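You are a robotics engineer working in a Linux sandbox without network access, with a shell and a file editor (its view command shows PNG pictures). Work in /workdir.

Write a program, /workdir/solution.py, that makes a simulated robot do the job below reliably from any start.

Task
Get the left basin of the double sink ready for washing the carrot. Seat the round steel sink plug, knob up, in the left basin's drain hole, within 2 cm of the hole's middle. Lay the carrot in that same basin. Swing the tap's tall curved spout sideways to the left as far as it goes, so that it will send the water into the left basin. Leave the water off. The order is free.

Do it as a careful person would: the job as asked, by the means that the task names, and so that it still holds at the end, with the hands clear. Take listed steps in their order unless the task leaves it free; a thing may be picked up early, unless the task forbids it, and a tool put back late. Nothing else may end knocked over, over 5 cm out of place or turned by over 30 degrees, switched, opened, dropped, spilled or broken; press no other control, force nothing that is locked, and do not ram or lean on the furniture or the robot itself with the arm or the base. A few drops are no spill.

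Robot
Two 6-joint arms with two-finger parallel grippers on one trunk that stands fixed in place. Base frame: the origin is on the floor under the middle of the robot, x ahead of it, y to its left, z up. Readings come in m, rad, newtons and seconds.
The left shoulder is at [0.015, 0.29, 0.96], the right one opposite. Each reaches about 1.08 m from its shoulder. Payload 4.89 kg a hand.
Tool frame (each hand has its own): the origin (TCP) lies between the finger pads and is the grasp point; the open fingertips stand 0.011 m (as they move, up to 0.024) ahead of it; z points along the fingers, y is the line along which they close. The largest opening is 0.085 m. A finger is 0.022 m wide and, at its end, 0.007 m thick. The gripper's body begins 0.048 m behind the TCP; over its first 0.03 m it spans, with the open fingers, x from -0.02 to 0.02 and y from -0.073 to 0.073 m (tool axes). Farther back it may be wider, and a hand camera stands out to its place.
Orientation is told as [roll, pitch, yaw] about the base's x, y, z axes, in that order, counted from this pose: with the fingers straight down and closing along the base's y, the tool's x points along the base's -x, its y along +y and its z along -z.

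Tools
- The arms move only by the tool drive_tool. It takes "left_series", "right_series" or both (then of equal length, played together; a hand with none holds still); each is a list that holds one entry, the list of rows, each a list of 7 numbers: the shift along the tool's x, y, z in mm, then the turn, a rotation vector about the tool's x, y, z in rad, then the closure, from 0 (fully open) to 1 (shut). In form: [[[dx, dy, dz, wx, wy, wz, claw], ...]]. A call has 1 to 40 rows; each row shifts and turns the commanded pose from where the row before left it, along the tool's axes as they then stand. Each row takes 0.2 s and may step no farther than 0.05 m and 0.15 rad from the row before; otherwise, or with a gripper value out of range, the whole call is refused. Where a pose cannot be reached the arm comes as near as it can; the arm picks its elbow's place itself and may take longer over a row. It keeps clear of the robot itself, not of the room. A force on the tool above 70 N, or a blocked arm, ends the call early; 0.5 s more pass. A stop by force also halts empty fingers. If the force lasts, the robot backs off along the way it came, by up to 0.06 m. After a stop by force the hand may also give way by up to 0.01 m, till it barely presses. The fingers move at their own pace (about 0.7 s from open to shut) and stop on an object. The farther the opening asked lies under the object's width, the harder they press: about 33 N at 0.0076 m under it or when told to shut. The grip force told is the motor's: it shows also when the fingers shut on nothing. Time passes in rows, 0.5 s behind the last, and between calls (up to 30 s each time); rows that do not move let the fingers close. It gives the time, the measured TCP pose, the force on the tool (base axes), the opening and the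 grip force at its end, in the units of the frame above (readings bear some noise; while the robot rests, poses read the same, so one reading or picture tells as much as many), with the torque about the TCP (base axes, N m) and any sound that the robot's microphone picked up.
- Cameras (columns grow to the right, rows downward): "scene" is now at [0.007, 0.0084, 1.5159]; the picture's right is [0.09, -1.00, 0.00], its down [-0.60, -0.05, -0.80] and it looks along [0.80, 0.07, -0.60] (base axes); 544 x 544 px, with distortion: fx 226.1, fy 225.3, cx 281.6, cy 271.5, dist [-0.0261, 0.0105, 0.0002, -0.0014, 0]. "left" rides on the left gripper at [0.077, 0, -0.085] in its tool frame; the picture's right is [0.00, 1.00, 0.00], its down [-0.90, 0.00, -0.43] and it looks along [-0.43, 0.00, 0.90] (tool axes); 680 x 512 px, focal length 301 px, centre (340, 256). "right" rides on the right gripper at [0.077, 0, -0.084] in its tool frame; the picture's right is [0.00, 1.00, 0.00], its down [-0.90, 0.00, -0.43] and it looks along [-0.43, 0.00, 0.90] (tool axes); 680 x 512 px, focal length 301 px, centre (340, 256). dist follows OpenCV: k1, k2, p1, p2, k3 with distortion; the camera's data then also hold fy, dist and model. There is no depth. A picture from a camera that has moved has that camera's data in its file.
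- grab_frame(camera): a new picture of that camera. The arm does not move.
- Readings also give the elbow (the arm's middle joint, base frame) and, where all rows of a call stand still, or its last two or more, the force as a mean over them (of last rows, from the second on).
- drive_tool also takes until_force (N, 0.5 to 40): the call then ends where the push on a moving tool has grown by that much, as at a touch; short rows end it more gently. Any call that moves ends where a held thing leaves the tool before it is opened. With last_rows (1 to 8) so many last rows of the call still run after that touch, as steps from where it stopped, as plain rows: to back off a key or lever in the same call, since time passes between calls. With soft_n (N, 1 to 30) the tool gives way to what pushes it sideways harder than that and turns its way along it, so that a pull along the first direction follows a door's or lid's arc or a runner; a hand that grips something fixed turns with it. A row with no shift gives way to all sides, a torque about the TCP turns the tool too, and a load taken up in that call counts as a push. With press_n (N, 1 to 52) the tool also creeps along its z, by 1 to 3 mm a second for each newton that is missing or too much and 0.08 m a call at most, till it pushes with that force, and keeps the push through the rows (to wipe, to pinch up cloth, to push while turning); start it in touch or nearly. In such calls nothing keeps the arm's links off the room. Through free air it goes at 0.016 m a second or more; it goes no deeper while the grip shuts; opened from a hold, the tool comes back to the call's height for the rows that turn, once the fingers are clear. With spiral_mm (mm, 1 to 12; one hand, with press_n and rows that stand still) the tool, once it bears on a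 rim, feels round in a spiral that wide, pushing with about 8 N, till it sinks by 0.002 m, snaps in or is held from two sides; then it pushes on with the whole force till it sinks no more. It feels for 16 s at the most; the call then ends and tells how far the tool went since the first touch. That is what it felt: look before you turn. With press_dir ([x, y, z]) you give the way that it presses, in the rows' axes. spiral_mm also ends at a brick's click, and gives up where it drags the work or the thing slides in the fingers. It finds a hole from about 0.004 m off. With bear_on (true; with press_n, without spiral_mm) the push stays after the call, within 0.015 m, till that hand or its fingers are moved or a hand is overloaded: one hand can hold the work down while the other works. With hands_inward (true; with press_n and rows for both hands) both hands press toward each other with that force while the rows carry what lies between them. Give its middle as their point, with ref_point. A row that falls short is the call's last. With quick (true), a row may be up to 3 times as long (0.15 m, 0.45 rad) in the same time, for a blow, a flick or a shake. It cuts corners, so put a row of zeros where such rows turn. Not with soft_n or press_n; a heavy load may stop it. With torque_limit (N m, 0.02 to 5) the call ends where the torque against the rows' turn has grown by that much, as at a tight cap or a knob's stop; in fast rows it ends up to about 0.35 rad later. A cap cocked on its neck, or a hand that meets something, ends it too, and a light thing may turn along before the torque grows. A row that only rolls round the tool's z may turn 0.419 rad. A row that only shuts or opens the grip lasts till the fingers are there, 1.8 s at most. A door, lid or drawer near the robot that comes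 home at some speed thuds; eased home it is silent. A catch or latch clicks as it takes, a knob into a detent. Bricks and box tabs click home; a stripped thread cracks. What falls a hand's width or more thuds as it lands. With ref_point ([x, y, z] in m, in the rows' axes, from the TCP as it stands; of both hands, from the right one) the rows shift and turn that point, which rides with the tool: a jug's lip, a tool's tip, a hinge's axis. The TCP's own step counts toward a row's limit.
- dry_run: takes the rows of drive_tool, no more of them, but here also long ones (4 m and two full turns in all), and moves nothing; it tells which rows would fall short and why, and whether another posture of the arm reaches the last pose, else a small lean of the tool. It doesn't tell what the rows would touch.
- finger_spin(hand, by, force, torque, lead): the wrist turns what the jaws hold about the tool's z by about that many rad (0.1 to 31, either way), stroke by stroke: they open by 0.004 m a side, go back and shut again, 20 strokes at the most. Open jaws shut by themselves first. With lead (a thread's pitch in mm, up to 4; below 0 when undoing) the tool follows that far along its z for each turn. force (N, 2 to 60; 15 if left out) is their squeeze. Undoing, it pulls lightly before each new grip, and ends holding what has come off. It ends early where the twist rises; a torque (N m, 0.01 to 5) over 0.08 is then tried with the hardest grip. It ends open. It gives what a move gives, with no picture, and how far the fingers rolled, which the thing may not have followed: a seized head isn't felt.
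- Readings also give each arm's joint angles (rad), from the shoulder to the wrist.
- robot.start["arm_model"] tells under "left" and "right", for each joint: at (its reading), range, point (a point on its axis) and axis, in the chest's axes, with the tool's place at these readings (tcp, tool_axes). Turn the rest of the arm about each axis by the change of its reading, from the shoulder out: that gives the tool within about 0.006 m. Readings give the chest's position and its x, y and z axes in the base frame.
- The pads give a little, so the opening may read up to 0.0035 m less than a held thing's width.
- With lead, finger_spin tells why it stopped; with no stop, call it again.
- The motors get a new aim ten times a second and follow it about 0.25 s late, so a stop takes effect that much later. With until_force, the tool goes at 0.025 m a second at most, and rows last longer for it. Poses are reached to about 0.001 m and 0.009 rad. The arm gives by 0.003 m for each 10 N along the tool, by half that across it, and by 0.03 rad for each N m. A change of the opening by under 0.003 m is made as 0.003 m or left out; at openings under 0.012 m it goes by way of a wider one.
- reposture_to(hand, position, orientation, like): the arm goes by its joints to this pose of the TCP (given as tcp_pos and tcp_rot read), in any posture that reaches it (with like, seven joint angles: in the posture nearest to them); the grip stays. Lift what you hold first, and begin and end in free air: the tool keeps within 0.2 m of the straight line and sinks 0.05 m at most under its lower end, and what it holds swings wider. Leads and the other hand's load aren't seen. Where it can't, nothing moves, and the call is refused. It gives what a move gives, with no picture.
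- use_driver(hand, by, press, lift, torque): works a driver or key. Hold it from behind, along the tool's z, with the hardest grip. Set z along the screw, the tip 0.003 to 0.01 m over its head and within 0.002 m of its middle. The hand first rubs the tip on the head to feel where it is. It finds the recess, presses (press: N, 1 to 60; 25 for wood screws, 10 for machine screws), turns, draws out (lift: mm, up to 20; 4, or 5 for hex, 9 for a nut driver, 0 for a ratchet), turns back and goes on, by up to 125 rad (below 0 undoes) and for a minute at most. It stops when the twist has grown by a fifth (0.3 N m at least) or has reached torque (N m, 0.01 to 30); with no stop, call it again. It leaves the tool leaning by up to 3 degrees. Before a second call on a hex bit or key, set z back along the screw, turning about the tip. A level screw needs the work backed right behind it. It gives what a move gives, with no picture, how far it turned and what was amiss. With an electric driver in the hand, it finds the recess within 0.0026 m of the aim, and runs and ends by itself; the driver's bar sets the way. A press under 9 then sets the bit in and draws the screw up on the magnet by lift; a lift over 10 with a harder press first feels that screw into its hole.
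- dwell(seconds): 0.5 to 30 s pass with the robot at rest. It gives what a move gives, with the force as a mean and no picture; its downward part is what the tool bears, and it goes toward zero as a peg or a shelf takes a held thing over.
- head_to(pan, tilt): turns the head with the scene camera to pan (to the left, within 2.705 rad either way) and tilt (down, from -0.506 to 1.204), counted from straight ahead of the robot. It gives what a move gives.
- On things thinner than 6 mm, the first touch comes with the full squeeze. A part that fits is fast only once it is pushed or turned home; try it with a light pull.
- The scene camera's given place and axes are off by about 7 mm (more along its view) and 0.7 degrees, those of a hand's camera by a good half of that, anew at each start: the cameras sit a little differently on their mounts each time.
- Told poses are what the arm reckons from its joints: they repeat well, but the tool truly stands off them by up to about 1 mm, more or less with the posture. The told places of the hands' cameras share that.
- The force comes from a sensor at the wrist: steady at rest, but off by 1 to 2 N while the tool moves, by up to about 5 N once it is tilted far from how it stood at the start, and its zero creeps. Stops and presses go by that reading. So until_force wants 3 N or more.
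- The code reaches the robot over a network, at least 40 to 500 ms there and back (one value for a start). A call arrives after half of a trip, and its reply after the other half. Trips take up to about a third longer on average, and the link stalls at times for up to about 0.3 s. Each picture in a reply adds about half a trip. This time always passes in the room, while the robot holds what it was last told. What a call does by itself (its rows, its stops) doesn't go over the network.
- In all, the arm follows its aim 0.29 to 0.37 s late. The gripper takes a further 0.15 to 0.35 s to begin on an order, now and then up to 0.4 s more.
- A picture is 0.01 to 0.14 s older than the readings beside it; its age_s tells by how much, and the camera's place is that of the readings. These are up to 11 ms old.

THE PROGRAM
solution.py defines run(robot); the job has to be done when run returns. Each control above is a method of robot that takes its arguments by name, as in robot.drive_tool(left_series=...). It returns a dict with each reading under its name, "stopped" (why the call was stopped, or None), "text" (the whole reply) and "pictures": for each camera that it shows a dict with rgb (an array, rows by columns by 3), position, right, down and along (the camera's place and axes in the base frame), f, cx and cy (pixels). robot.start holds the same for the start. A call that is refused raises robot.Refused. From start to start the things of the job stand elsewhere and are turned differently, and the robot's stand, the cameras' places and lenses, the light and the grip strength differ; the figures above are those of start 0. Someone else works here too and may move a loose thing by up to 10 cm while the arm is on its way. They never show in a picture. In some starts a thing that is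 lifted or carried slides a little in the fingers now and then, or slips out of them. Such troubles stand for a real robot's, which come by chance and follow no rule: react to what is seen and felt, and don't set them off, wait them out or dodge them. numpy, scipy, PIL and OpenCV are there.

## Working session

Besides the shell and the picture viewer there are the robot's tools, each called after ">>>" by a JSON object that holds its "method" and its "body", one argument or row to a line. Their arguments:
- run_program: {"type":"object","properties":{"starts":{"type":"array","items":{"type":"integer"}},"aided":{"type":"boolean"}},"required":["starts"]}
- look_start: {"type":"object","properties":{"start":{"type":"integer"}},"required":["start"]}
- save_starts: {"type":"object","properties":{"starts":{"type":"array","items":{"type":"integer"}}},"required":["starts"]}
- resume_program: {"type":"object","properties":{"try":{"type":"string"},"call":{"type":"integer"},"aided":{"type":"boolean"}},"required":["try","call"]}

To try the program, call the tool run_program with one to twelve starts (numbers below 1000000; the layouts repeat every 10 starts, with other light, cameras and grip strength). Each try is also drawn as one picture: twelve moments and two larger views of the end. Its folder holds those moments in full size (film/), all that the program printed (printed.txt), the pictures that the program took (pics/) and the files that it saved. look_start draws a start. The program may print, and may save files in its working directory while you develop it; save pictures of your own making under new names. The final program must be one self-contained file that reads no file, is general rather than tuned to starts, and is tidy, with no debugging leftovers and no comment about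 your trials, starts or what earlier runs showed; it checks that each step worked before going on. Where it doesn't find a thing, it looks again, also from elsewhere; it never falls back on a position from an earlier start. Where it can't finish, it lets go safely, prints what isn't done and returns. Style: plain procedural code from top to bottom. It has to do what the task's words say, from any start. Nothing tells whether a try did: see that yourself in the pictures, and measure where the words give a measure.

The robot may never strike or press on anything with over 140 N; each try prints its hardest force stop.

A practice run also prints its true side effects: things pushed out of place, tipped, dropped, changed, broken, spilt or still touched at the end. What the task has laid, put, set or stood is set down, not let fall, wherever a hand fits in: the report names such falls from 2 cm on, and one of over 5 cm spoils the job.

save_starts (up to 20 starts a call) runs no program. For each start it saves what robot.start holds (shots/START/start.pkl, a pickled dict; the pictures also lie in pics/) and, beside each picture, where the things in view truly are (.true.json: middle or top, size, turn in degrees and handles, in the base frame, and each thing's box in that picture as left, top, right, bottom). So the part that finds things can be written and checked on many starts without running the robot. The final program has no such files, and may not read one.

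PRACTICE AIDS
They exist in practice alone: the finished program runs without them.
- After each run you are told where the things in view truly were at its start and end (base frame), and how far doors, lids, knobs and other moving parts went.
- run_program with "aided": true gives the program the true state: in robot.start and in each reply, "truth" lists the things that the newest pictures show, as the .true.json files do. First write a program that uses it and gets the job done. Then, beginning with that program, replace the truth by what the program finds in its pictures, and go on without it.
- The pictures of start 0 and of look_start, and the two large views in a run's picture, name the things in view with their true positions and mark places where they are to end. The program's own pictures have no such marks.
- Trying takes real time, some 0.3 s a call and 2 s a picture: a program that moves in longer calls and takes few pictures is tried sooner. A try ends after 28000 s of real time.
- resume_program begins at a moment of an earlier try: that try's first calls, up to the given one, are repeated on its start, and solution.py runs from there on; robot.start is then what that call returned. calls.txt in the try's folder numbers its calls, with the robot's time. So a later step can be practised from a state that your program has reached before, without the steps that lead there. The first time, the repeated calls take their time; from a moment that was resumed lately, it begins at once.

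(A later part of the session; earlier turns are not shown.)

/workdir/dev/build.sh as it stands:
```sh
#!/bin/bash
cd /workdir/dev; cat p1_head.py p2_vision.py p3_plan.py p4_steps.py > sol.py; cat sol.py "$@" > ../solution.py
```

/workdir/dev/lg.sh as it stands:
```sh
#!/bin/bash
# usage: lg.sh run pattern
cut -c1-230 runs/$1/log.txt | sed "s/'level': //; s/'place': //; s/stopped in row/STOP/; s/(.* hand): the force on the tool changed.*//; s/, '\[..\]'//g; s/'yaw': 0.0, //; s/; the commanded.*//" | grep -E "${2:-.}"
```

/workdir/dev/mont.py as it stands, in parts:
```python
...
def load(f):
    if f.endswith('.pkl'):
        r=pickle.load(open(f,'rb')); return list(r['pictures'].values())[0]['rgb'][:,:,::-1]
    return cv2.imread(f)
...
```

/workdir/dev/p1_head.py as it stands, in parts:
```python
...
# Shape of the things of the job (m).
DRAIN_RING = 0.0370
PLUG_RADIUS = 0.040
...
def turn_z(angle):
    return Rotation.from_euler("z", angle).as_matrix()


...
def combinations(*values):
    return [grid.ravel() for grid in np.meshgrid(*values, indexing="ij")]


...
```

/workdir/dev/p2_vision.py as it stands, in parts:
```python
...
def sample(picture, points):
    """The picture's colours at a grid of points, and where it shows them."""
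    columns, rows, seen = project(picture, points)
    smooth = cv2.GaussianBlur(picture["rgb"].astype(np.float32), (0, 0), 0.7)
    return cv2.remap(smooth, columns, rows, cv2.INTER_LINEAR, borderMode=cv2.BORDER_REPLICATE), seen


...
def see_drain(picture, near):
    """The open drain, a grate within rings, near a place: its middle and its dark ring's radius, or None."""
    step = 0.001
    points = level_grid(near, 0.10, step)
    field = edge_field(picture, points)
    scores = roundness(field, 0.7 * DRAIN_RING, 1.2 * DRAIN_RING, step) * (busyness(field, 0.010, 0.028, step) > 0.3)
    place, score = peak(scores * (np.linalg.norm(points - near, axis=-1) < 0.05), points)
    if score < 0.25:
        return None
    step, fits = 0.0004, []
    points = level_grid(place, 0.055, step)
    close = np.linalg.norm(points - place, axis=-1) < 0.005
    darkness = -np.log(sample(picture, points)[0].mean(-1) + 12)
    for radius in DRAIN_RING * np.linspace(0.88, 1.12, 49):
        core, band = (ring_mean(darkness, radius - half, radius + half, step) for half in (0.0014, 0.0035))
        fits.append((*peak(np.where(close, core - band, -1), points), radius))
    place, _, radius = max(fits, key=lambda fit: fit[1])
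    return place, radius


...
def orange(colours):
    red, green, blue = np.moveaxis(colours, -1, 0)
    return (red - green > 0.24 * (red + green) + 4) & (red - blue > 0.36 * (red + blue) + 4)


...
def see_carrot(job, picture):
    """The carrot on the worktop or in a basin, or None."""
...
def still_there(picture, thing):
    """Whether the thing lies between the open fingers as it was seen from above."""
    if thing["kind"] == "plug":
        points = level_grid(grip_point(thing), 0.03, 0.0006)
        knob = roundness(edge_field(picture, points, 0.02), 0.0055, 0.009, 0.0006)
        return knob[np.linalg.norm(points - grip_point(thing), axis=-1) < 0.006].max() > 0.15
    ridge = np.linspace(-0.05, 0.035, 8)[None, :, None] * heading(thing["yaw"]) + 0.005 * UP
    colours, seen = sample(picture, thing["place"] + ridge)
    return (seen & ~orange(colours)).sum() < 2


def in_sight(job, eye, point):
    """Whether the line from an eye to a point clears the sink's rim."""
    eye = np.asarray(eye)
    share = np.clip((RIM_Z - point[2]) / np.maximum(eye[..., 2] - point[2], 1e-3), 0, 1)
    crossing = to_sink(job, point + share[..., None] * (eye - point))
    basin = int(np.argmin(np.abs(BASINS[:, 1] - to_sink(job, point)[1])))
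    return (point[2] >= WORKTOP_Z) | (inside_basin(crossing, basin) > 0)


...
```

```bash
cd /workdir; cat dev/p3_plan.py
```

```text
# ---------------------------------------------------------------- clearance and paths

def room_gap(job, points):
    """Distance from points to the nearest part of the room, the spout and the things at rest."""
    places = to_sink(job, points)
    u, v, z = np.moveaxis(places, -1, 0)
    inside = np.maximum(inside_basin(places, 0), inside_basin(places, 1))
    narrowing = 0.015 * np.clip((RIM_Z - z) / (RIM_Z - FLOOR_Z), 0, 1)
    free = np.maximum(inside - narrowing, WORKTOP_FRONT - 0.05 - u)
    on_sink = (u > SINK_FRONT - 0.01) & (v < SINK_LEFT + 0.01)
    above = z - np.where(on_sink, RIM_Z, WORKTOP_Z)
    gap = np.where(above > 0, np.hypot(above, np.maximum(free, 0)), np.maximum(free, above))
    gap = np.minimum(gap, np.minimum(z - FLOOR_Z, WALL - u))
    for low, high in BOXES:
        beyond = np.maximum(low - places, places - high)
        gap = np.minimum(gap, np.linalg.norm(np.maximum(beyond, 0), axis=-1) + np.minimum(beyond.max(-1), 0))
    for mid_u, mid_v, radius, foot, top in DRUMS:
        out, over = np.hypot(u - mid_u, v - mid_v) - radius, np.maximum(foot - z, z - top)
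        gap = np.minimum(gap, np.hypot(np.maximum(out, 0), np.maximum(over, 0))
                         + np.minimum(np.maximum(out, over), 0))
    for place, radius in job["obstacles"]:
        gap = np.minimum(gap, np.linalg.norm(points - place, axis=-1) - radius)
    return gap


def arm_spheres(job, hand, position, axes):
    """Spheres round the links for tool poses, their radii, and the slack within the joints' reach."""
    arm, side = job["arms"][hand], SIDE[hand]
    ahead = axes[..., 2]
    wrist3 = position - arm["tool"] * ahead
    flat = (wrist3 - arm["shoulder"]) * [1, 1, 0]
    distance = np.maximum(np.linalg.norm(flat, axis=-1), arm["offset"] + 1e-3)
    bearing = np.arctan2(flat[..., 1], flat[..., 0]) + side * np.arcsin(arm["offset"] / distance)
    leftward = heading(bearing + np.pi / 2)
    inward = -side * leftward
    crossing = np.cross(ahead, leftward)
    wrist2 = wrist3 - arm["wrist"] * unit(crossing)
    wrist1 = wrist2 - arm["offset"] * inward
    line = wrist1 - arm["shoulder"]
    span = np.linalg.norm(line, axis=-1, keepdims=True)
    part = np.clip((arm["upper"] ** 2 - arm["fore"] ** 2 + span ** 2) / (2 * span), -arm["upper"], arm["upper"])
    elbow = (arm["shoulder"] + part * unit(line)
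             + np.sqrt(arm["upper"] ** 2 - part ** 2) * np.cross(unit(line), leftward))
    spin = np.arccos(np.clip((np.cross(unit(crossing), ahead) * axes[..., 1]).sum(-1), -1, 1))
    forward = (line * np.cross(leftward, UP)).sum(-1)
    slack = np.min([2 * (arm["upper"] + arm["fore"] - 0.001 - span[..., 0]), span[..., 0] - 0.14,
                    forward - 0.02, 0.1 * (2.7 - spin), 0.2 * (np.linalg.norm(crossing, axis=-1) - 0.4)], 0)
    links = [(arm["shoulder"] + 0.138 * inward, elbow + 0.138 * inward, 0.06, 4),
             (elbow, wrist1, 0.043, 8),
             (wrist1 - 0.02 * inward, wrist2, 0.042, 4),
             (wrist2, wrist3, 0.042, 3),
             (wrist3 - 0.045 * ahead, position - 0.11 * ahead, 0.041, 6)]
    middles = [start + (end - start) * share for start, end, _, count in links for share in np.linspace(0, 1, count)]
    radii = [radius for _, _, radius, count in links for _ in range(count)]
    return np.stack(middles, -2), np.array(radii), slack


def clearance(job, hand, position, axes, opening, load=None, at_work=False):
    """Least gap between the arm in each pose and the room. At work, the fingers may come close."""
    middles, radii, slack = arm_spheres(job, hand, position, axes)
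    gap = np.minimum(slack, (room_gap(job, middles) - radii).min(-1))
    pad, knuckle = opening / 2 + 0.004, 0.045 + 0.1 * opening
    parts = np.array([[0, pad, 0.008, 0.012], [0, -pad, 0.008, 0.012],
                      [0, pad + 0.004, -0.02, 0.016], [0, -pad - 0.004, -0.02, 0.016],
                      [0, knuckle, -0.062, 0.021], [0, -knuckle, -0.062, 0.021],
                      [0.08, 0, -0.098, 0.022], [-0.04, 0, -0.107, 0.028]])
    gaps = room_gap(job, position[..., None, :] + parts[:, :3] @ np.swapaxes(axes, -1, -2)) - parts[:, 3]
    if at_work:
        gaps[..., :2] += 0.024
        gaps[..., 2:4] += 0.008
    gap = np.minimum(gap, gaps.min(-1))
    if load is not None:
        points = position[..., None, :] + load[..., :3] @ np.swapaxes(axes, -1, -2)
        gap = np.minimum(gap, (room_gap(job, points) - load[..., 3]).min(-1))
    return gap


def squeeze_cost(gap):
    """Nothing for a roomy pose, more for a tight one, without end for one that doesn't fit."""
    return np.where(gap < TIGHT, np.inf, 3 * (np.maximum(ROOMY - gap, 0) / (ROOMY - TIGHT)) ** 2)


def between(start, end, shares):
    """Poses at shares of the straight way between poses."""
    (here, here_axes), (there, there_axes) = start, end
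    turn = Rotation.from_matrix(np.swapaxes(here_axes, -1, -2) @ there_axes).as_rotvec()
    turns = turn[..., None, :] * shares[:, None]
    axes = Rotation.from_rotvec(turns.reshape(-1, 3)).as_matrix().reshape(*turns.shape, 3)
    return here[..., None, :] + (there - here)[..., None, :] * shares[:, None], here_axes[..., None, :, :] @ axes


def find_path(job, hand, start, goal, opening, load=None):
    """The shortest chain of straight legs with room for the whole arm, or None."""
    shoulder = job["arms"][hand]["shoulder"]
    nodes = [start, goal]
    for position, axes in (start, goal):
        home = unit((shoulder - position) * [1, 1, 0])
        nodes += [(position - 0.08 * axes[:, 2], axes), (position + [0, -0.1, 0.02], axes),
                  (position + 0.12 * home + 0.02 * UP, axes)]
        nodes += [(position * [1, 1, 0] + height * UP + back * home, axes)
                  for height in (0.94, 1.02, 1.2) if height > position[2] for back in (0, 0.05, 0.1)]
    middle_axes = between(start, goal, np.array([0.5]))[1][0]
    for axes in (start[1], middle_axes, goal[1]) + ((DOWN,) if load is None else ()):
        nodes += [(np.array([0.42, 0.2 * SIDE[hand], height]), axes) for height in (0.98, 1.2)]
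    positions, axes = (np.array(part) for part in zip(*nodes))
    own = clearance(job, hand, positions, axes, opening, load)
    keep = (own > TIGHT) | (np.arange(len(own)) < 2)
    positions, axes, own = positions[keep], axes[keep], own[keep]
    first, second = np.triu_indices(len(own), 1)
    shares = np.linspace(0, 1, 28)
    gaps = clearance(job, hand, *between((positions[first], axes[first]), (positions[second], axes[second]), shares),
                     opening, load)
    # A leg may be as tight as the end that it must start from or reach.
    excuse = np.where(np.arange(len(own)) < 2, np.maximum(ROOMY - 0.005 - own, 0), 0)
    gaps += np.maximum(excuse[first, None] * (1 - shares) ** 0.5, excuse[second, None] * shares ** 0.5)
    costs = np.zeros((len(own), len(own)))
    costs[first, second] = (np.linalg.norm(positions[first] - positions[second], axis=-1) + 0.02
                            + 0.1 * angle_between(axes[first], axes[second]) + squeeze_cost(gaps.min(-1)))
    lengths, previous = shortest_path(np.where(np.isfinite(costs), costs, 0), directed=False,
                                      indices=0, return_predecessors=True)
    if not np.isfinite(lengths[1]):
        return None
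    chain = [1]
    while previous[chain[0]] > 0:
        chain.insert(0, previous[chain[0]])
    return [(positions[index], axes[index]) for index in chain]


def body_of(thing):
    """Spheres (x, y, z, radius) that fill a thing where it lies."""
    if thing["kind"] == "plug":
        ring = [[0.032 * np.cos(a), 0.032 * np.sin(a), 0, 0.008] for a in np.arange(8) * np.pi / 4]
        spheres = np.array(ring + [[0, 0, KNOB_HEIGHT - PLUG_FACE, 0.009]])
    else:
        spheres = np.array([[x, 0, 0, 0.0135 + 0.06 * x] for x in np.linspace(-0.10, 0.045, 7)])
    return np.c_[spheres[:, :3] @ turn_z(thing["yaw"]).T + thing["place"], spheres[:, 3]]


def mark_obstacles(job, but=None):
    """Note the spout and the loose things as obstacles, but for the one that is handled."""
    spheres = [body_of(thing) for kind, thing in job["things"].items() if thing and kind != but]
    if job["spout"] and but != "spout":
        line = from_sink(job, spout_line(job["spout"]["pivot"], job["spout"]["angle"], 16))
        spheres.append(np.c_[line, np.full(len(line), 0.016)])
    job["obstacles"] = [(sphere[:3], sphere[3]) for group in spheres for sphere in group]


def grip_point(thing):
    return thing["place"] + (KNOB_HEIGHT - PLUG_FACE) * UP * (thing["kind"] == "plug")


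def grasps_of(job, hand, thing):
    """Grasps that fit. They lean, and leave the thing's balance, only as far as the room makes them."""
    leans = both_ways(0, 8, 15, 25, 35, 45, 55)
    if thing["kind"] == "plug":
        twists, rolls, leans, shifts = combinations(TURNS, [0.0], leans, [0.0])
        headroom, half_width = KNOB_HEIGHT - PLUG_FACE - 0.0035, 0.015
    else:
        twists, rolls, leans, shifts = combinations([0, np.pi], both_ways(0, 10, 20, 30, 40), leans, [0, 0.04, -0.04])
        headroom, half_width = CARROT_AXIS - 0.002, 0.021
    axes = tool_axes(thing["yaw"] + twists, rolls, leans)
    drop = np.abs(axes[:, 2, :])
    bites = (headroom - 0.009 * drop[:, 0] - half_width * drop[:, 1]) / drop[:, 2]
    positions = (grip_point(thing) + shifts[:, None] * heading(thing["yaw"])
                 - (FINGERTIP - bites)[:, None] * axes[..., 2])
    gaps = np.min([clearance(job, hand, positions - back * axes[..., 2], axes, OPENING[thing["kind"]], at_work=True)
                   for back in (0, HOVER / 2, HOVER)], 0)
    costs = (squeeze_cost(np.where(bites > 0.002, gaps, 0)) + 2 * np.abs(leans) + 2.5 * np.abs(rolls)
             + 40 * np.abs(shifts) + 0.15 * angle_between(axes, hand_pose(job, hand)[1]) + 0.8 * (hand != "left"))
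    for position, failed_axes in job["failed grasps"]:
        costs += 0.3 * (np.linalg.norm(positions - position, axis=-1) < 0.02) * (angle_between(axes, failed_axes) < 0.3)
    return [{"cost": costs[i], "hand": hand, "pose": (positions[i], axes[i]), "twist": twists[i], "lean": leans[i],
             "shift": shifts[i], "depth": FINGERTIP - bites[i]} for i in np.flatnonzero(np.isfinite(costs))]


def resting_places(job, kind, spot):
    """Grip points and yaws for a thing at a spot of the worktop or, with no spot, in the basin."""
    middle = job["drain"] if spot is None else from_sink(job, [*spot, WORKTOP_Z])
    if kind == "plug":
        return np.tile(middle + KNOB_HEIGHT * UP, (len(TURNS), 1)), TURNS
    yaws, beside = combinations(TURNS, [CARROT_BESIDE, -CARROT_BESIDE] if spot is None else [0.0])
    middle = middle * [1, 1, 0] + ((FLOOR_Z if spot is None else WORKTOP_Z) + CARROT_AXIS) * UP
    return middle + beside[:, None] * heading(yaws + np.pi / 2) + CARROT_BALANCE * heading(yaws), yaws


def plan_transfer(job, thing, spot=None):
    """The cheapest grasp together with a pose to set the thing down in, or None."""
    points, yaws = resting_places(job, thing["kind"], spot)
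    grasps = [grasp for hand in SIDE for grasp in grasps_of(job, hand, thing)]
    body, best = body_of(thing), None
    for grasp in sorted(grasps, key=lambda grasp: grasp["cost"]):
        if best and grasp["cost"] >= best["total"]:
            break
        hand, (position, grasp_axes) = grasp["hand"], grasp["pose"]
        load = np.c_[(body[:, :3] - position) @ grasp_axes, body[:, 3]]
        axes = tool_axes(yaws + grasp["twist"], 0.0, grasp["lean"])
        positions = points + grasp["shift"] * heading(yaws) - grasp["depth"] * axes[..., 2]
        gaps = np.minimum(clearance(job, hand, positions, axes, RELEASE[thing["kind"]], at_work=True),
                          clearance(job, hand, positions + LIFT * UP, axes, 0.03, load))
        costs = squeeze_cost(gaps) + 0.15 * angle_between(axes, grasp_axes) + 3 * np.maximum(0.05 - gaps, 0)
        index = int(np.argmin(costs))
        if np.isfinite(costs[index]) and (best is None or grasp["cost"] + costs[index] < best["total"]):
            best = dict(grasp, total=grasp["cost"] + costs[index], load=load, spot=spot,
                        rest=(positions[index], axes[index]))
    return best


def plan_for(job, thing):
    """Straight into the basin where that is roomy enough, else first to a free spot of the worktop."""
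    plans = [plan_transfer(job, thing)]
    if plans[0] and plans[0]["total"] < 2.0:
        return plans[0]
    for spot in FREE_SPOTS:
        place = from_sink(job, [*spot, WORKTOP_Z + (PLUG_FACE if thing["kind"] == "plug" else CARROT_AXIS)])
        onward = plan_transfer(job, dict(thing, place=place, level=WORKTOP_Z))
        plan = onward and np.linalg.norm(place - thing["place"]) > 0.06 and plan_transfer(job, thing, spot)
        if plan:
            plans.append(dict(plan, total=plan["total"] + onward["total"] + 0.3))
    return min(filter(None, plans), key=lambda plan: plan["total"], default=None)
```

```bash
cd /workdir; cat dev/p4_steps.py
```

```text
# ---------------------------------------------------------------- motion

def hand_pose(job, hand):
    now = job["now"]
    return np.array(now[hand + "_tcp_pos"]), Rotation.from_euler("xyz", now[hand + "_tcp_rot"]).as_matrix() @ DOWN


def grip_width(job, hand):
    return job["now"][hand + "_grip_width"]


def holds(job, hand):
    return job["opening"][hand] == 0 and grip_width(job, hand) > 0.005


def backed_off(pose, distance):
    return pose[0] - distance * pose[1][:, 2], pose[1]


def raised(pose, height):
    return pose[0] + height * UP, pose[1]


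def drive(job, hand, poses, step=0.03, pause=True, **options):
    """Go through poses in straight legs. False if the robot stopped on the way."""
    claw = 1 - job["opening"][hand] / FULL_OPENING
    (position, axes), rows = hand_pose(job, hand), []
    for goal, goal_axes in poses:
        turn = Rotation.from_matrix(axes.T @ goal_axes).as_rotvec()
        count = int(np.ceil(max(np.linalg.norm(goal - position) / step, np.linalg.norm(turn) / 0.1, 1)))
        if rows and pause:
            rows.append([0.0] * 6 + [claw])
        for share in np.arange(count) / count:
            shift = (goal - position) @ axes @ Rotation.from_rotvec(turn * share).as_matrix()
            rows.append([float(value) for value in (*(1000 * shift / count), *(turn / count), claw)])
        position, axes = goal, goal_axes
    for first in range(0, len(rows), 40):
        job["now"] = job["robot"].drive_tool(**{hand + "_series": [rows[first:first + 40]]}, **options)
        if job["now"]["stopped"]:
            return False
    return True


def set_fingers(job, hand, opening):
    job["opening"][hand] = opening
    job["now"] = job["robot"].drive_tool(**{hand + "_series": [[[0.0] * 6 + [1 - opening / FULL_OPENING]]]})


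def travel(job, hand, goal, load=None):
    """Go to a pose by a free path. False if it isn't reached or the load is lost."""
    opening = max(job["opening"][hand], grip_width(job, hand))
    for attempt in range(4):
        position, axes = hand_pose(job, hand)
        if load is not None and not holds(job, hand):
            return False
        if np.linalg.norm(position - goal[0]) < 0.004 and angle_between(axes, goal[1]) < 0.03:
            return True
        path = attempt < 3 and find_path(job, hand, (position, axes), goal, opening, load)
        if not path:
            return False
        low = min(position[2], goal[0][2]) < RIM_Z
        drive(job, hand, path, 0.02 if low or load is not None else 0.03)


def park(job, hand):
    return travel(job, hand, (np.array([0.32, 0.42 * SIDE[hand], 1.28]), DOWN))


def reach_empty(job, hand, pose, opening):
    """Park the other hand, then bring this one to a pose with its fingers at an opening."""
    park(job, "right" if hand == "left" else "left")
    job["opening"][hand] = opening
    arrived = travel(job, hand, pose)
    if arrived and abs(grip_width(job, hand) - opening) > 0.005:
        set_fingers(job, hand, opening)
    return arrived


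# ---------------------------------------------------------------- looking

def snap(job, camera):
    """A new picture, with the camera's place and axes corrected where its mount has been measured."""
    picture = dict(job["robot"].grab_frame(camera=camera)["pictures"][camera])
    if camera in job["mounts"]:
        axes, (shift, turn) = hand_pose(job, camera)[1], job["mounts"][camera]
        picture["position"] = picture["position"] + axes @ shift
        for name in ("right", "down", "along"):
            picture[name] = Rotation.from_rotvec(axes @ turn).apply(picture[name])
    return picture


def look_at(job, target, distance, hands=("left", "right"), yaws=TURNS, leans=(0.0, 0.15, 0.3, 0.5)):
    """Bring a hand's camera where it has the target in clear view; its picture, or None."""
    yaws, leans = combinations(yaws, leans)
    axes = tool_axes(yaws, 0.0, leans)
    eyes = target - distance * axes @ unit(np.array([-0.27, 0, 1]))
    positions = eyes - axes @ HAND_CAMERA
    options = []
    for hand in hands:
        gaps = clearance(job, hand, positions, axes, FULL_OPENING) * in_sight(job, eyes, target)
        costs = squeeze_cost(gaps) + np.abs(leans - leans[0]) + 0.4 * np.abs(yaws - yaws[0]) + (hand != hands[0])
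        options += [(costs[i], hand, i) for i in np.argsort(costs)[:3] if np.isfinite(costs[i])]
    for _, hand, index in sorted(options):
        if reach_empty(job, hand, (positions[index], axes[index]), FULL_OPENING):
            return snap(job, hand)
    return None


def find_sink(job):
    """Set the sink's frame from the first pictures, else from views with the head turned."""
    found = see_sink(job["robot"].start["pictures"].values())
    for pan, tilt in ((0.0, 0.75), (-0.4, 0.65), (0.4, 0.65), (0.1, 0.9)):
        if not found:
            job["now"] = job["robot"].head_to(pan=pan, tilt=tilt)
            found = see_sink([snap(job, "scene")])
    if found:
        job["origin"], job["yaw"] = found
    return bool(found)


def find_spout(job):
    """Measure the spout from two sides, and from further sides if need be."""
    target, pictures = from_sink(job, [*TAP_SEAT, 1.10]), []
    for yaw in (-0.15, 0.35, 0.1, 0.6):
        yaws = job["yaw"] + yaw + both_ways(0, 6)
        picture = look_at(job, target, 0.44, ("right",), yaws, (1.0, 0.8, 1.2))
        pictures += [picture] if picture else []
        found = len(pictures) > 1 and see_spout(job, pictures)
        if found:
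            job["spout"] = found
            mark_obstacles(job)
            return True
    return False


def find_drain(job):
    """Measure the drain from several sides; that also tells how the left camera sits on its hand."""
    near, views = from_sink(job, DRAIN_Z * UP), []
    for distance, yaw in ((0.38, 0.0), (0.2, 1.3), (0.2, -1.3), (0.3, -0.6), (0.3, 0.6), (0.25, 0.0)):
        picture = len(views) < 3 and look_at(job, near, distance, ("left",), TURNS + yaw)
        seen = picture and see_drain(picture, near)
        if seen:
            near = seen[0]
            views.append((hand_pose(job, "left")[1], np.array(picture["position"]), *seen))
    if views:
        job["drain"], job["mounts"]["left"] = reconcile(views)
        if job["spout"]:
            job["spout"]["pivot"] = job["spout"]["pivot"] - to_sink(job, job["drain"])[:2]
        job["origin"] = job["drain"] * [1, 1, 0]
    return bool(views)


def see_thing(job, kind, picture):
    return picture and (see_plug if kind == "plug" else see_carrot)(job, picture)


def find_thing(job, kind, empty_places=()):
    """Look for a thing with all cameras, then from above: first where it was last, then all over."""
    mark_obstacles(job)
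    places = [from_sink(job, place) for place in SEARCH_PLACES]
    if kind in job["last place"]:
        places.sort(key=lambda place: np.linalg.norm((place - job["last place"][kind])[:2]))
    for place in [None] + places:
        if place is not None:
            look_at(job, place, 0.38, ("left", "right") if to_sink(job, place)[1] > -0.2 else ("right", "left"))
        for camera in ("left", "scene", "right"):
            thing = see_thing(job, kind, snap(job, camera))
            if thing and all(np.linalg.norm(thing["place"] - empty) > 0.02 for empty in empty_places):
                return thing
    return None


# ---------------------------------------------------------------- plug and carrot

def hover_over(job, kind):
    """Bring the open hand over a thing until a close look agrees with the plan; that plan, or None."""
    empty_places = []
    for _ in range(7):
        thing = job["things"][kind] = job["things"][kind] or find_thing(job, kind, empty_places)
        mark_obstacles(job, but=kind)
        plan = thing and plan_for(job, thing)
        if not plan:
            return None
        mark_obstacles(job)
        job["last place"][kind] = thing["place"]
        hand, (position, axes) = plan["hand"], plan["pose"]
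        if not reach_empty(job, hand, backed_off(plan["pose"], HOVER), OPENING[kind]):
            job["failed grasps"].append(plan["pose"])
            continue
        seen = job["things"][kind] = see_thing(job, kind, snap(job, hand))
        if not seen:
            job["failed grasps"].append(plan["pose"])
            empty_places.append(thing["place"])
            continue
        shift = seen["place"] - thing["place"]
        turn = (seen["yaw"] - thing["yaw"] + np.pi) % (2 * np.pi) - np.pi
        if np.linalg.norm(shift) < 0.012 and abs(turn) < 0.12:
            return dict(plan, pose=(position + shift, turn_z(turn) @ axes), thing=seen)
    return None


def pick_up(job, kind, plan):
    """Go down, look again, grip and lift. False, with the hand open and raised, if nothing is held."""
    hand, pose = plan["hand"], plan["pose"]
    drive(job, hand, [backed_off(pose, 0.04)], 0.015)
    drive(job, hand, [pose], 0.005, until_force=6)
    if np.linalg.norm(hand_pose(job, hand)[0] - pose[0]) < 0.012 and still_there(snap(job, hand), plan["thing"]):
        set_fingers(job, hand, 0.0)
        if GRIP_WIDTHS[kind][0] < grip_width(job, hand) < GRIP_WIDTHS[kind][1]:
            drive(job, hand, [backed_off(pose, LIFT / abs(pose[1][2, 2]))], 0.012)
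            if holds(job, hand):
                return True
    job["failed grasps"].append(pose)
    set_fingers(job, hand, OPENING[kind])
    drive(job, hand, [backed_off(pose, HOVER)], 0.015)
    return False


def set_down(job, kind, plan, pose):
    """Carry the thing over a pose, lower it till it bears and let go. False if that didn't work."""
    hand = plan["hand"]
    if not travel(job, hand, raised(pose, LIFT), plan["load"]):
        return False
    drive(job, hand, [raised(pose, 0.03)], 0.005, until_force=5)
    for force in (5, 10):
        drive(job, hand, [raised(pose, -0.025)], 0.003, until_force=force)
        height = hand_pose(job, hand)[0][2] - pose[0][2]
        if height < 0.005 or not holds(job, hand):
            break
    if not holds(job, hand) or not -0.02 < height < 0.03:
        drive(job, hand, [raised(pose, LIFT)], 0.012)
        return False
    set_fingers(job, hand, RELEASE[kind])
    drive(job, hand, [backed_off(hand_pose(job, hand), HOVER)], 0.015)
    return True


def let_go(job, hand):
    """Lower whatever the hand still holds till it bears on something, and open the fingers."""
    if holds(job, hand):
        pose = hand_pose(job, hand)
        drive(job, hand, [raised(pose, FLOOR_Z - pose[0][2])], 0.005, until_force=5)
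        set_fingers(job, hand, grip_width(job, hand) + 0.02)
        drive(job, hand, [pose], 0.015)


def move_thing(job, kind):
    """One attempt to bring a thing to its place. False if it wasn't found or can't be reached."""
    plan = hover_over(job, kind)
    job["things"][kind] = None
    mark_obstacles(job)
    if plan and pick_up(job, kind, plan):
        if set_down(job, kind, plan, plan["rest"]):
            job["placed"][kind] = plan["spot"] is None
        elif holds(job, plan["hand"]):
            job["failed grasps"].append(plan["pose"])
            if not set_down(job, kind, plan, plan["pose"]):
                let_go(job, plan["hand"])
        job["last place"][kind] = hand_pose(job, plan["hand"])[0]
    return bool(plan)


def lies_right(job, thing):
    if not thing or thing["level"] != FLOOR_Z:
        return False
    if thing["kind"] == "plug":
        tolerance = 0.005 if job["attempts"]["plug"] < 4 else 0.012
        return np.linalg.norm((thing["place"] - job["drain"])[:2]) < tolerance
    return inside_basin(to_sink(job, body_of(thing)[:, :3]), 0).min() > 0.015


def check_basin(job):
    """Look into the basin and keep only those things as placed that lie right there."""
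    placed = [kind for kind in KINDS if job["placed"][kind]]
    seen = {}
    for distance, yaw in ((0.38, 0.0), (0.3, 0.7), (0.3, -0.7)):
        if not all(seen.get(kind) for kind in placed):
            picture = look_at(job, job["drain"], distance, yaws=TURNS + yaw)
            seen = {kind: seen.get(kind) or see_thing(job, kind, picture) for kind in placed}
    for kind in placed:
        job["things"][kind], job["placed"][kind] = seen[kind], lies_right(job, seen[kind])
    mark_obstacles(job)


def fill_basin(job):
    """Place the plug, then the carrot; a carrot that is in the plug's way goes first."""
    while True:
        waiting = [kind for kind in KINDS if not job["placed"][kind] and job["attempts"][kind] < ATTEMPTS]
        if not waiting:
            return
        carrot = job["things"]["carrot"]
        kind = waiting[-1] if carrot and carrot["level"] == FLOOR_Z else waiting[0]
        job["attempts"][kind] += 1 if move_thing(job, kind) else 4
        if job["placed"][kind]:
            check_basin(job)


# ---------------------------------------------------------------- spout

def push_pose(job, angle, out=0.0):
    """The shut fingers, pointing at the riser, level with the end of the spout at this angle."""
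    place = job["spout"]["pivot"] - (SPOUT_REACH - 0.003 + out) * heading(angle)[:2]
    return from_sink(job, [*place, SPOUT_TIP_Z + 0.022]), tool_axes(job["yaw"] + 0.6 * angle, 0.0, 1.0)


def finger_angle(job):
    offset = job["spout"]["pivot"] - to_sink(job, hand_pose(job, "right")[0])[:2]
    return np.arctan2(offset[1], offset[0])


def swing_spout(job):
    """Push the spout round with the side of the shut fingers till it meets its stop, then look."""
    if not job["spout"] and not find_spout(job):
        return False
    angle, firm = job["spout"]["angle"] + 0.38, False
    if not reach_empty(job, "right", push_pose(job, angle, 0.07), 0.0):
        return False
    if drive(job, "right", [push_pose(job, angle)], 0.005, until_force=6):
        for _ in range(5):
            arc = [push_pose(job, along) for along in np.arange(angle - 0.02, -1.9, -0.02)]
            free = drive(job, "right", arc, 0.004, pause=False, until_force=6)
            firm = not free and abs(finger_angle(job) - angle) < 0.03
            angle = finger_angle(job)
            if firm or free:
                break
        drive(job, "right", [push_pose(job, angle + 0.15)], 0.008)
        job["spout"]["angle"] = angle - 0.2
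    drive(job, "right", [push_pose(job, finger_angle(job), 0.08)], 0.015)
    mark_obstacles(job)
    if not find_spout(job):
        return False
    outlet = spout_line(job["spout"]["pivot"], job["spout"]["angle"])[-1]
    return firm and abs(job["spout"]["angle"] - (angle - 0.2)) < 0.15 and inside_basin(outlet, 0) > 0.01


# ---------------------------------------------------------------- the job

def measure_arm(model, chest):
    """Link lengths and the shoulder's place, from the robot's own description of an arm."""
    points, axes = np.array(model["point"]), np.array(model["axis"])
    return {"shoulder": points[0] + chest,
            "upper": np.linalg.norm(np.cross(points[3] - points[1], axes[1])),
            "fore": np.linalg.norm(np.cross(points[4] - points[3], axes[1])),
            "offset": abs((points[5] - points[0]) @ axes[1]),
            "wrist": np.linalg.norm(np.cross(points[6] - points[5], axes[6])),
            "tool": abs((model["tcp"] - points[5]) @ axes[6])}


def new_job(robot):
    """All that the program knows, as a dict that the steps share."""
    start = robot.start
    return {"robot": robot, "now": start, "opening": dict.fromkeys(SIDE, FULL_OPENING), "mounts": {},
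            "arms": {hand: measure_arm(start["arm_model"][hand], start["chest position"]) for hand in SIDE},
            "origin": None, "yaw": 0.0, "drain": None, "spout": None, "obstacles": [],
            "things": dict.fromkeys(KINDS), "last place": {}, "failed grasps": [],
            "attempts": dict.fromkeys(KINDS, 0), "placed": dict.fromkeys(KINDS, False), "swung": False}


def undone(job):
    steps = {"the plug is not seated in the left drain": job["placed"]["plug"],
             "the carrot is not laid in the left basin": job["placed"]["carrot"],
             "the spout is not swung to its left stop": job["swung"]}
    return [step for step, done in steps.items() if not done]


def ready_basin(job):
    for kind in KINDS:
        job["things"][kind] = see_thing(job, kind, job["robot"].start["pictures"]["scene"])
    mark_obstacles(job)
    find_spout(job)
    for _ in range(3):
        if job["drain"] is not None or find_drain(job):
            fill_basin(job)
        job["swung"] = swing_spout(job)
        check_basin(job)
        if not undone(job):
            return


def run(robot):
    job = new_job(robot)
    try:
        if find_sink(job):
            ready_basin(job)
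    except robot.Refused as refusal:
        print("The robot refused a call:", refusal)
    if job["origin"] is not None:
        for hand in SIDE:
            let_go(job, hand)
            park(job, hand)
    print("Not done: " + "; ".join(undone(job)) if undone(job) else "Done: the left basin is ready.")
```

```bash
cd /workdir; sed -i 's/^DRAIN_RING = 0.0370/DRAIN_RING = 0.0356/' dev/p1_head.py; sed -i 's/0.7 \* DRAIN_RING, 1.2 \* DRAIN_RING/0.75 * DRAIN_RING, 1.25 * DRAIN_RING/' dev/p2_vision.py; dev/build.sh trace.py; cat dev/t_cal.py; cat dev/trace.py; time python dev/t_cal.py
```

```text
import sys,pickle,time,glob,re
exec(open('/workdir/dev/p1_head.py').read()+open('/workdir/dev/p2_vision.py').read())
np.set_printoptions(precision=1,suppress=True,linewidth=200)
T={0:(.366,.401),1:(.507,.396),2:(.297,.234),3:(.444,.328),4:(.543,.187),5:(.319,.435),6:(.303,.424),7:(.322,.311),8:(.313,.379),9:(.433,.328)}
Rs=[];E=[]
for r in sorted(glob.glob('/workdir/runs/00[89]_start*')+glob.glob('/workdir/runs/011_start*')):
    s=int(r.split('start')[1]); dr=np.array({4:[.807,-.082,DRAIN_Z],8:[.557,.019,DRAIN_Z]}.get(s%10,[.557,-.032,DRAIN_Z])); V=[]; t=time.time()
    for n in (3,4,5):
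        d=pickle.load(open(f'{r}/s{n:02d}.pkl','rb')); pic=d['pictures']['left']
        V.append((d['pose'][1],np.array(pic['position']),*see_drain(pic,dr)))
    t=time.time()-t
    h=np.array([v[1][2]-DRAIN_Z for v in V]); R=np.array([v[3] for v in V])
    A=np.linalg.lstsq(np.c_[np.ones(3),1/h],1/R,rcond=None)[0]; Rs.append(1/A[0])
    p,(sh,tu)=reconcile(V)
    old=eval(re.search(r"find_drain.*'left': (\[\[.*?\]\])",open(r+'/log.txt').read())[1]); osh,otu=map(np.array,old)
    d=pickle.load(open(f'{r}/s06.pkl','rb')); pic=d['pictures']['left']; ax=d['pose'][1]
    pic['position']=pic['position']+ax@(sh-osh)
    for k in ('right','down','along'): pic[k]=Rotation.from_rotvec(ax@(tu-otu)).apply(pic[k])
    q=see_plug(d,pic); e=((q['place']-[*T[s%10],.868])@ax)[:2]*1000 if q else np.zeros(2)*np.nan
    E.append([*(p-dr)[:2]*1000,*e])
    print(s,R*1000,'R %.1f'%(1000/A[0]),'drain',(p-dr)[:2]*1000,'shift',sh*1000,'turn',tu*1000,'plug',e,q and round(q['score'],2))
print(np.mean(Rs),np.std(Rs),t); print(np.nanmean(E,0),np.nanstd(E,0))


import pickle as _pk
def _p(*a):
    with open('log.txt', 'a') as f: print(*a, file=f)
def _short(v):
    if isinstance(v, np.ndarray): return np.round(v, 4).tolist() if v.size <= 4 else '[..]'
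    if isinstance(v, dict): return 'pic' if 'rgb' in v else {k: _short(x) for k, x in v.items() if k not in ('load', 'kind', 'thing')}
    if isinstance(v, (tuple, list)): return [_short(x) for x in v[:4]]
    if isinstance(v, (float, np.floating)): return round(float(v), 3)
    if isinstance(v, np.bool_): return bool(v)
    return v
def _wrap(name):
    f = globals()[name]
    def g(job, *a, **k):
        r = f(job, *a, **k)
        if name in ('drive', 'set_fingers'):
            n, h = job['now'], a[0]
            if n['stopped'] or name == 'set_fingers' or k.get('until_force'):
                _p('   %.1f' % n['time_s'], name, h, n[h + '_tcp_pos'], n[h + '_contact_force'], 'w', n[h + '_grip_width'], k.get('until_force', ''), (n['stopped'] or '')[:90])
        elif name == 'snap':
            _N[0] += 1
            _pk.dump({'pictures': {a[0]: r}, 'origin': job['origin'], 'yaw': job['yaw'], 'by': __import__('sys')._getframe(1).f_code.co_name,
                      'pose': hand_pose(job, a[0]) if a[0] in SIDE else None}, open('s%02d.pkl' % _N[0], 'wb'))
        elif name == 'travel':
            if not r: _p('   %.1f TRAVEL FAILED' % job['now']['time_s'], a[0], _short(a[1][0]), job['now'][a[0] + '_tcp_pos'])
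        else:
            extra = {'find_sink': ('origin', 'yaw'), 'find_drain': ('drain', 'mounts'), 'find_spout': ('spout',), 'check_basin': ('placed',)}.get(name, ())
            _p('%.1f' % job['now']['time_s'], 's%02d' % _N[0], name, [x for x in a if isinstance(x, str)], _short(r), [_short(job[e]) for e in extra] or '')
        return r
    globals()[name] = g
_N = [0]
for _n in ('drive', 'set_fingers', 'snap', 'travel', 'find_sink', 'find_drain', 'find_spout', 'see_thing', 'plan_for', 'pick_up', 'set_down', 'check_basin', 'swing_spout', 'find_thing'):
    _wrap(_n)
_st = still_there
def still_there(p, t):
    r = _st(p, t)
    if not r: _p('   NOT THERE', t['kind'])
    return r
0 [35.6 35.8 36. ] R 35.3 drain [-0.6 -0.4] shift [-0.6  3.1  1.6] turn [-3.3 -6.6 -1.1] plug [-0.4 -1.5] 0.92
1 [36.  36.3 36.3] R 35.6 drain [0.4 1.8] shift [-2.8  2.   3.4] turn [-5.6  5.4 -1.6] plug [ 2.1 -0.5] 1.02
3 [36.1 36.5 36.7] R 35.7 drain [-2.3  1.3] shift [ 0.8 -1.1  5.3] turn [ 3.7 -3.5  1. ] plug [ 1.3 -3.4] 0.99
4 [36.  36.5 36.1] R 35.6 drain [1.  0.3] shift [-1.7 -0.5  4. ] turn [-1.1 -3.2 -0.3] plug [-0.5  1.3] 0.88
5 [35.4 35.2 35.4] R 35.5 drain [-1.1 -0.1] shift [-0.9 -0.6 -1.5] turn [1.2 0.8 0.3] plug [ 0.1 -0.8] 1.01
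12 [34.9 34.4 34.4] R 35.5 drain [-0.9 -0.9] shift [ 2.8 -1.5 -6.6] turn [-0.4 -4.5 -0.1] plug [-1.  -1.7] 0.79
6 [36.  36.3 36.1] R 35.7 drain [1.1 1.1] shift [-4.3 -2.5  3.3] turn [ 3.8 -1.2  1.1] plug [0.7 0.8] 0.92
7 [35.4 35.4 35.4] R 35.4 drain [-1.1  0.5] shift [ 3.6  0.1 -1.1] turn [-0.2  1.8 -0. ] plug [ 0.8 -2. ] 0.74
8 [35.8 36.  36.1] R 35.5 drain [ 1.1 -1. ] shift [-3.6 -1.3  2.4] turn [ 3.1 -3.1  0.7] plug [0.1 1. ] 0.86
9 [35.2 34.9 34.9] R 35.6 drain [ 0.8 -1. ] shift [ 1.2 -1.9 -3.7] turn [ 1.4 -1.4  0.3] plug [-1.5 -0.2] 0.97
10 [35.4 35.4 35.4] R 35.4 drain [ 0.8 -0.4] shift [ 2.6 -1.3 -1. ] turn [-3.3 -0.2 -0.9] plug [-1.   0.8] 1.08
11 [35.4 35.2 35.2] R 35.6 drain [-0.6  0.2] shift [-3.1  3.8 -2.1] turn [-5.6  2.5 -1.4] plug [ 0.  -1.2] 1.07
13 [36.  36.5 36.5] R 35.4 drain [0.2 2.3] shift [-5.2  0.7  4.5] turn [ 2.5 -1.8  0.6] plug [1.5 0.5] 1.11
14 [35.4 34.9 35.1] R 36.0 drain [-0.2 -0.5] shift [ 4.1 -3.6 -3.4] turn [3.5 2.8 1. ] plug [-1.2 -0.3] 0.93
15 [35.2 34.9 35.1] R 35.5 drain [-1.6 -0.5] shift [-0.1  3.1 -3.9] turn [-0.1  8.1  0.1] plug [-0.9 -1.4] 0.93
16 [36.1 36.3 36.5] R 35.8 drain [-0.6 -1.1] shift [-0.4 -2.9  4.2] turn [1.8 1.8 0.5] plug [-1.4 -0.9] 1.06
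17 [37.2 38.8 38.8] R 35.6 drain [1.5 1.5] shift [-4.4 -0.3 15.9] turn [-5.8 -5.8 -1.7] plug [2.1 1.1] 0.84
18 [35.8 36.  36. ] R 35.6 drain [1.1 0.1] shift [-4.3 -1.2  1.3] turn [ 2.1 10.   1. ] plug [1.  1.3] 0.95
0.03557375106517319 0.00015676297970461132 1.2999167442321777
[-0.1  0.2  0.1 -0.4] [1.1 1.  1.2 1.3]
real	0m32.599s
user	0m32.221s
sys	0m0.531s
```

```bash
cd /workdir; cat dev/t_bot.py; cat dev/crop.py; ls runs
```

```text
import sys,pickle,time,glob,re
exec(open('/workdir/dev/p1_head.py').read()+open('/workdir/dev/p2_vision.py').read())
np.set_printoptions(precision=3,suppress=True,linewidth=200)
def knob(pic,place):
    pts=level_grid(place+.016*UP,.03,.0006); sc=roundness(edge_field(pic,pts,.02),.0055,.009,.0006)
    p,s=peak(sc*(np.linalg.norm(pts-place-.016*UP,axis=-1)<.005),pts); return round(s,2)
for r in sorted(glob.glob('/workdir/runs/00[89]_start*')):
    prev=None; st=[]
    for f in sorted(glob.glob(r+'/s??.pkl')):
        d=pickle.load(open(f,'rb')); pic=list(d['pictures'].values())[0]; pic['position']=np.array(pic['position'])
        if d['by']=='pick_up' and prev=='hover_over':
            c=see_carrot(d,lastpic)
            if c and np.linalg.norm(c['place']-d['pose'][0])<.04:
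                marks = c["place"] + np.linspace(-0.055, 0.035, 7)[None, :, None] * turn_z(c["yaw"])[:, 0]
                col,seen=sample(pic,marks)
                if not orange(col)[seen].all(): st.append((f[-7:],col.round().tolist(),seen))
            else: p=see_plug(d,lastpic)['place']; st.append([knob(pic,p+o*d['pose'][1][:,0]) for o in (0,.015,-.015,.05)])
        if d['by']=='hover_over': lastpic=pic
        prev=d['by']
    print(r[-7:],st)
import sys,pickle,numpy as np,cv2
out=sys.argv[1]; cols=int(sys.argv[2]); x0,y0,x1,y1,sc=map(float,sys.argv[3].split(',')); ims=[]
for f in sys.argv[4:]:
    im=list(pickle.load(open(f,'rb'))['pictures'].values())[0]['rgb'][int(y0):int(y1),int(x0):int(x1),::-1]
    im=cv2.resize(np.ascontiguousarray(im),None,fx=sc,fy=sc,interpolation=cv2.INTER_CUBIC)
    cv2.putText(im,'/'.join(f.split('/')[-2:]),(3,12),0,.4,(0,0,255),1); ims.append(im)
while len(ims)%cols: ims.append(0*ims[0])
cv2.imwrite(out,np.vstack([np.hstack(ims[i:i+cols]) for i in range(0,len(ims),cols)]))
002_start0
003_start0
006_start0
006_start2
007_start2
008_start0
008_start1
008_start3
008_start4
008_start5
009_start12
009_start6
009_start7
009_start8
009_start9
010_start9
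011_start10
011_start11
011_start13
011_start14
011_start15
011_start16
011_start17
011_start18
```

```bash
cd /workdir; python dev/crop.py pics/c.png 2 0,0,680,512,1 runs/011_start10/s11.pkl runs/011_start10/s12.pkl runs/011_start10/s14.pkl runs/011_start10/s15.pkl; dev/lg.sh runs/011_start10 | head -60
```

```text
cut: runs/runs/011_start10/log.txt: No such file or directory
```

View /workdir/pics/c.png

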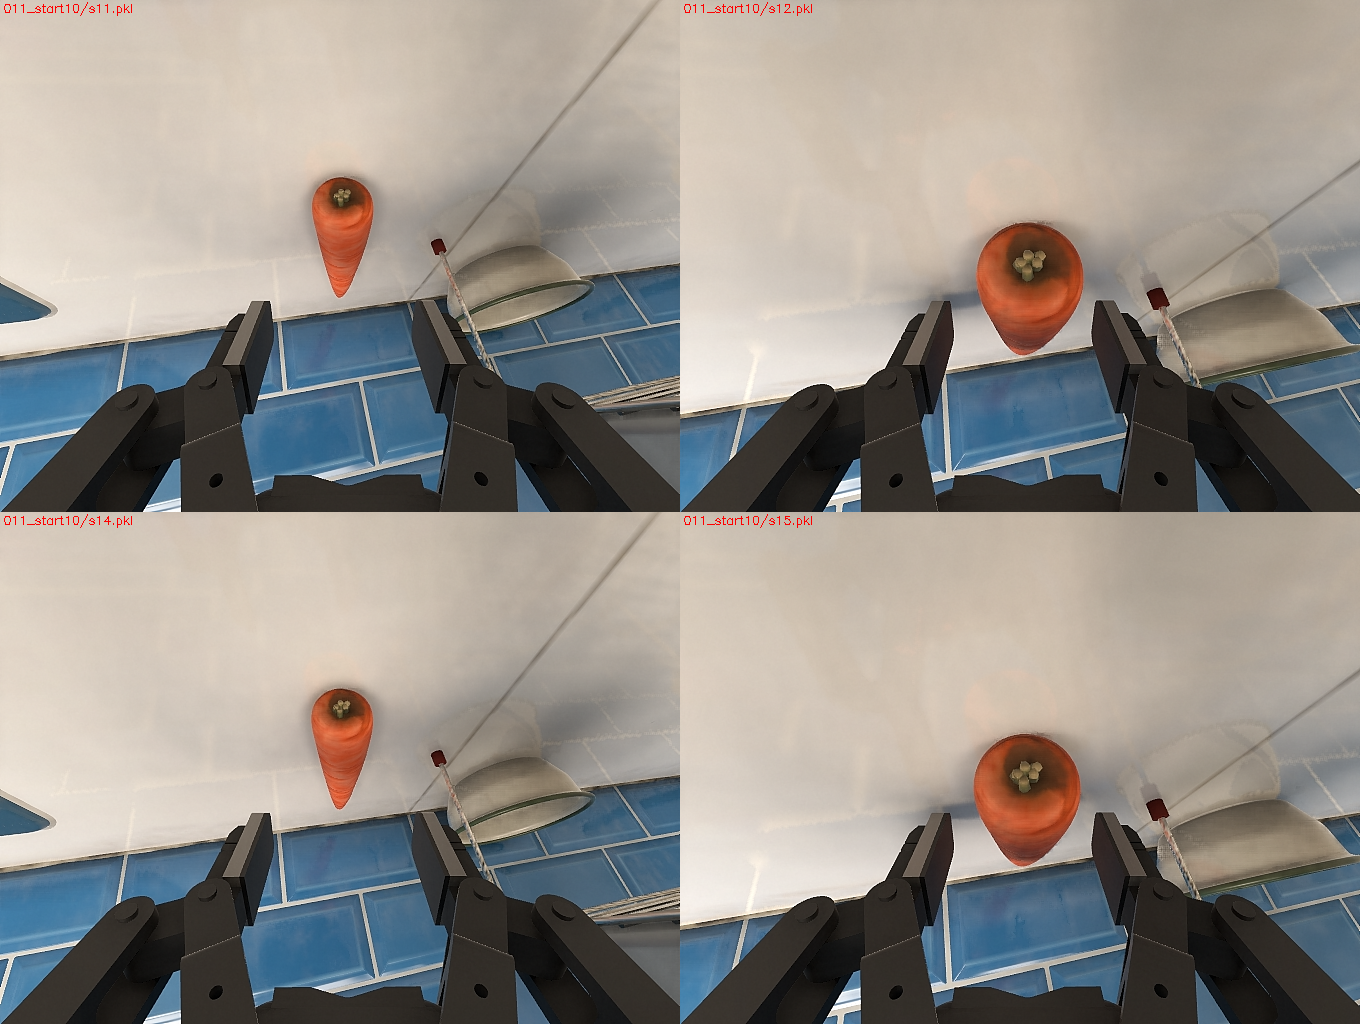

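```bash
cd /workdir; python - <<'E'
import re
s=open('dev/p2_vision.py').read()
old=s[s.index("    ridge = np.linspace(-0.05"):s.index("def in_sight")]
new='''    along, aside = combinations(np.linspace(-0.045, 0.03, 8), [-0.006, 0.006])
    flanks = np.c_[along, aside, np.full(len(along), 0.007)] @ turn_z(thing["yaw"]).T
    colours, seen = sample(picture, thing["place"] + flanks[None])
    return (seen & orange(colours)).sum() >= 0.7 * seen.sum()


'''
s=s.replace(old,new); open('dev/p2_vision.py','w').write(s)
E
cat > dev/t_bot.py <<'E'
import sys,pickle,time,glob,re
exec(open('/workdir/dev/p1_head.py').read()+open('/workdir/dev/p2_vision.py').read())
np.set_printoptions(precision=3,suppress=True,linewidth=200)
def frac(pic,c,d=(0,0)):
    along, aside = combinations(np.linspace(-0.045, 0.03, 8), [-0.006, 0.006])
    flanks = np.c_[along+d[0], aside+d[1], np.full(len(along), 0.007)] @ turn_z(c["yaw"]).T
    colours, seen = sample(pic, c["place"] + flanks[None])
    return '%d/%d'%((seen & orange(colours)).sum(), seen.sum())
for r in sorted(glob.glob('/workdir/runs/00[89]_start*')+glob.glob('/workdir/runs/01[1-9]_start*')):
    prev=None; st=[]
    for f in sorted(glob.glob(r+'/s??.pkl')):
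        d=pickle.load(open(f,'rb')); pic=list(d['pictures'].values())[0]; pic['position']=np.array(pic['position'])
        if d['by']=='pick_up' and prev=='hover_over':
            c=see_carrot(d,lastpic)
            if c and np.linalg.norm(c['place']-d['pose'][0])<.05:
                st.append([frac(pic,c,x) for x in ((0,0),(0,.015),(0,-.02),(.05,0),(-.05,0),(.09,0),(-.09,0))])
        if d['by']=='hover_over': lastpic=pic
        prev=d['by']
    print(r[-7:],*[' '.join(x)+' | ' for x in st])
E
python dev/t_bot.py
```

```text
_start0 9/16 3/16 3/16 12/16 0/16 3/14 0/16 |  16/16 5/16 2/16 11/16 8/16 2/12 0/12 | 
_start1 16/16 7/16 4/16 13/16 11/14 6/16 5/8 | 
_start3 16/16 7/16 0/16 16/16 12/14 16/16 5/8 | 
_start4 16/16 7/16 3/16 14/16 12/14 6/16 4/8 | 
_start5 16/16 7/16 3/16 11/16 11/16 4/10 3/10 | 
start12 16/16 6/16 0/16 10/16 11/16 4/16 3/8 | 
_start6 16/16 7/16 2/16 11/16 8/16 3/10 1/14 | 
_start7 16/16 6/16 4/16 10/14 10/16 4/7 3/13 | 
_start8 16/16 6/16 2/16 11/16 8/16 2/12 0/12 | 
_start9 16/16 7/16 0/16 12/16 10/14 4/16 3/8 | 
start10 10/16 4/16 2/16 11/16 2/16 6/14 0/16 |  10/16 4/16 2/16 12/16 2/16 6/14 0/16 |  13/16 5/16 0/16 12/16 3/16 6/16 0/16 |  16/16 6/16 1/16 10/16 8/16 3/12 0/12 | 
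start11 16/16 7/16 3/16 12/16 11/16 4/16 4/8 | 
start13 16/16 8/16 0/16 16/16 13/16 16/16 5/10 | 
start14 16/16 6/16 2/16 12/16 11/16 4/14 3/8 | 
start15 16/16 6/16 2/16 10/14 10/16 2/6 3/12 | 
start16 16/16 7/16 2/16 10/16 8/16 4/12 1/12 | 
start17 16/16 7/16 6/16 11/16 10/16 4/10 5/16 | 
start18 16/16 6/16 1/16 11/16 8/16 4/10 0/12 | 
```

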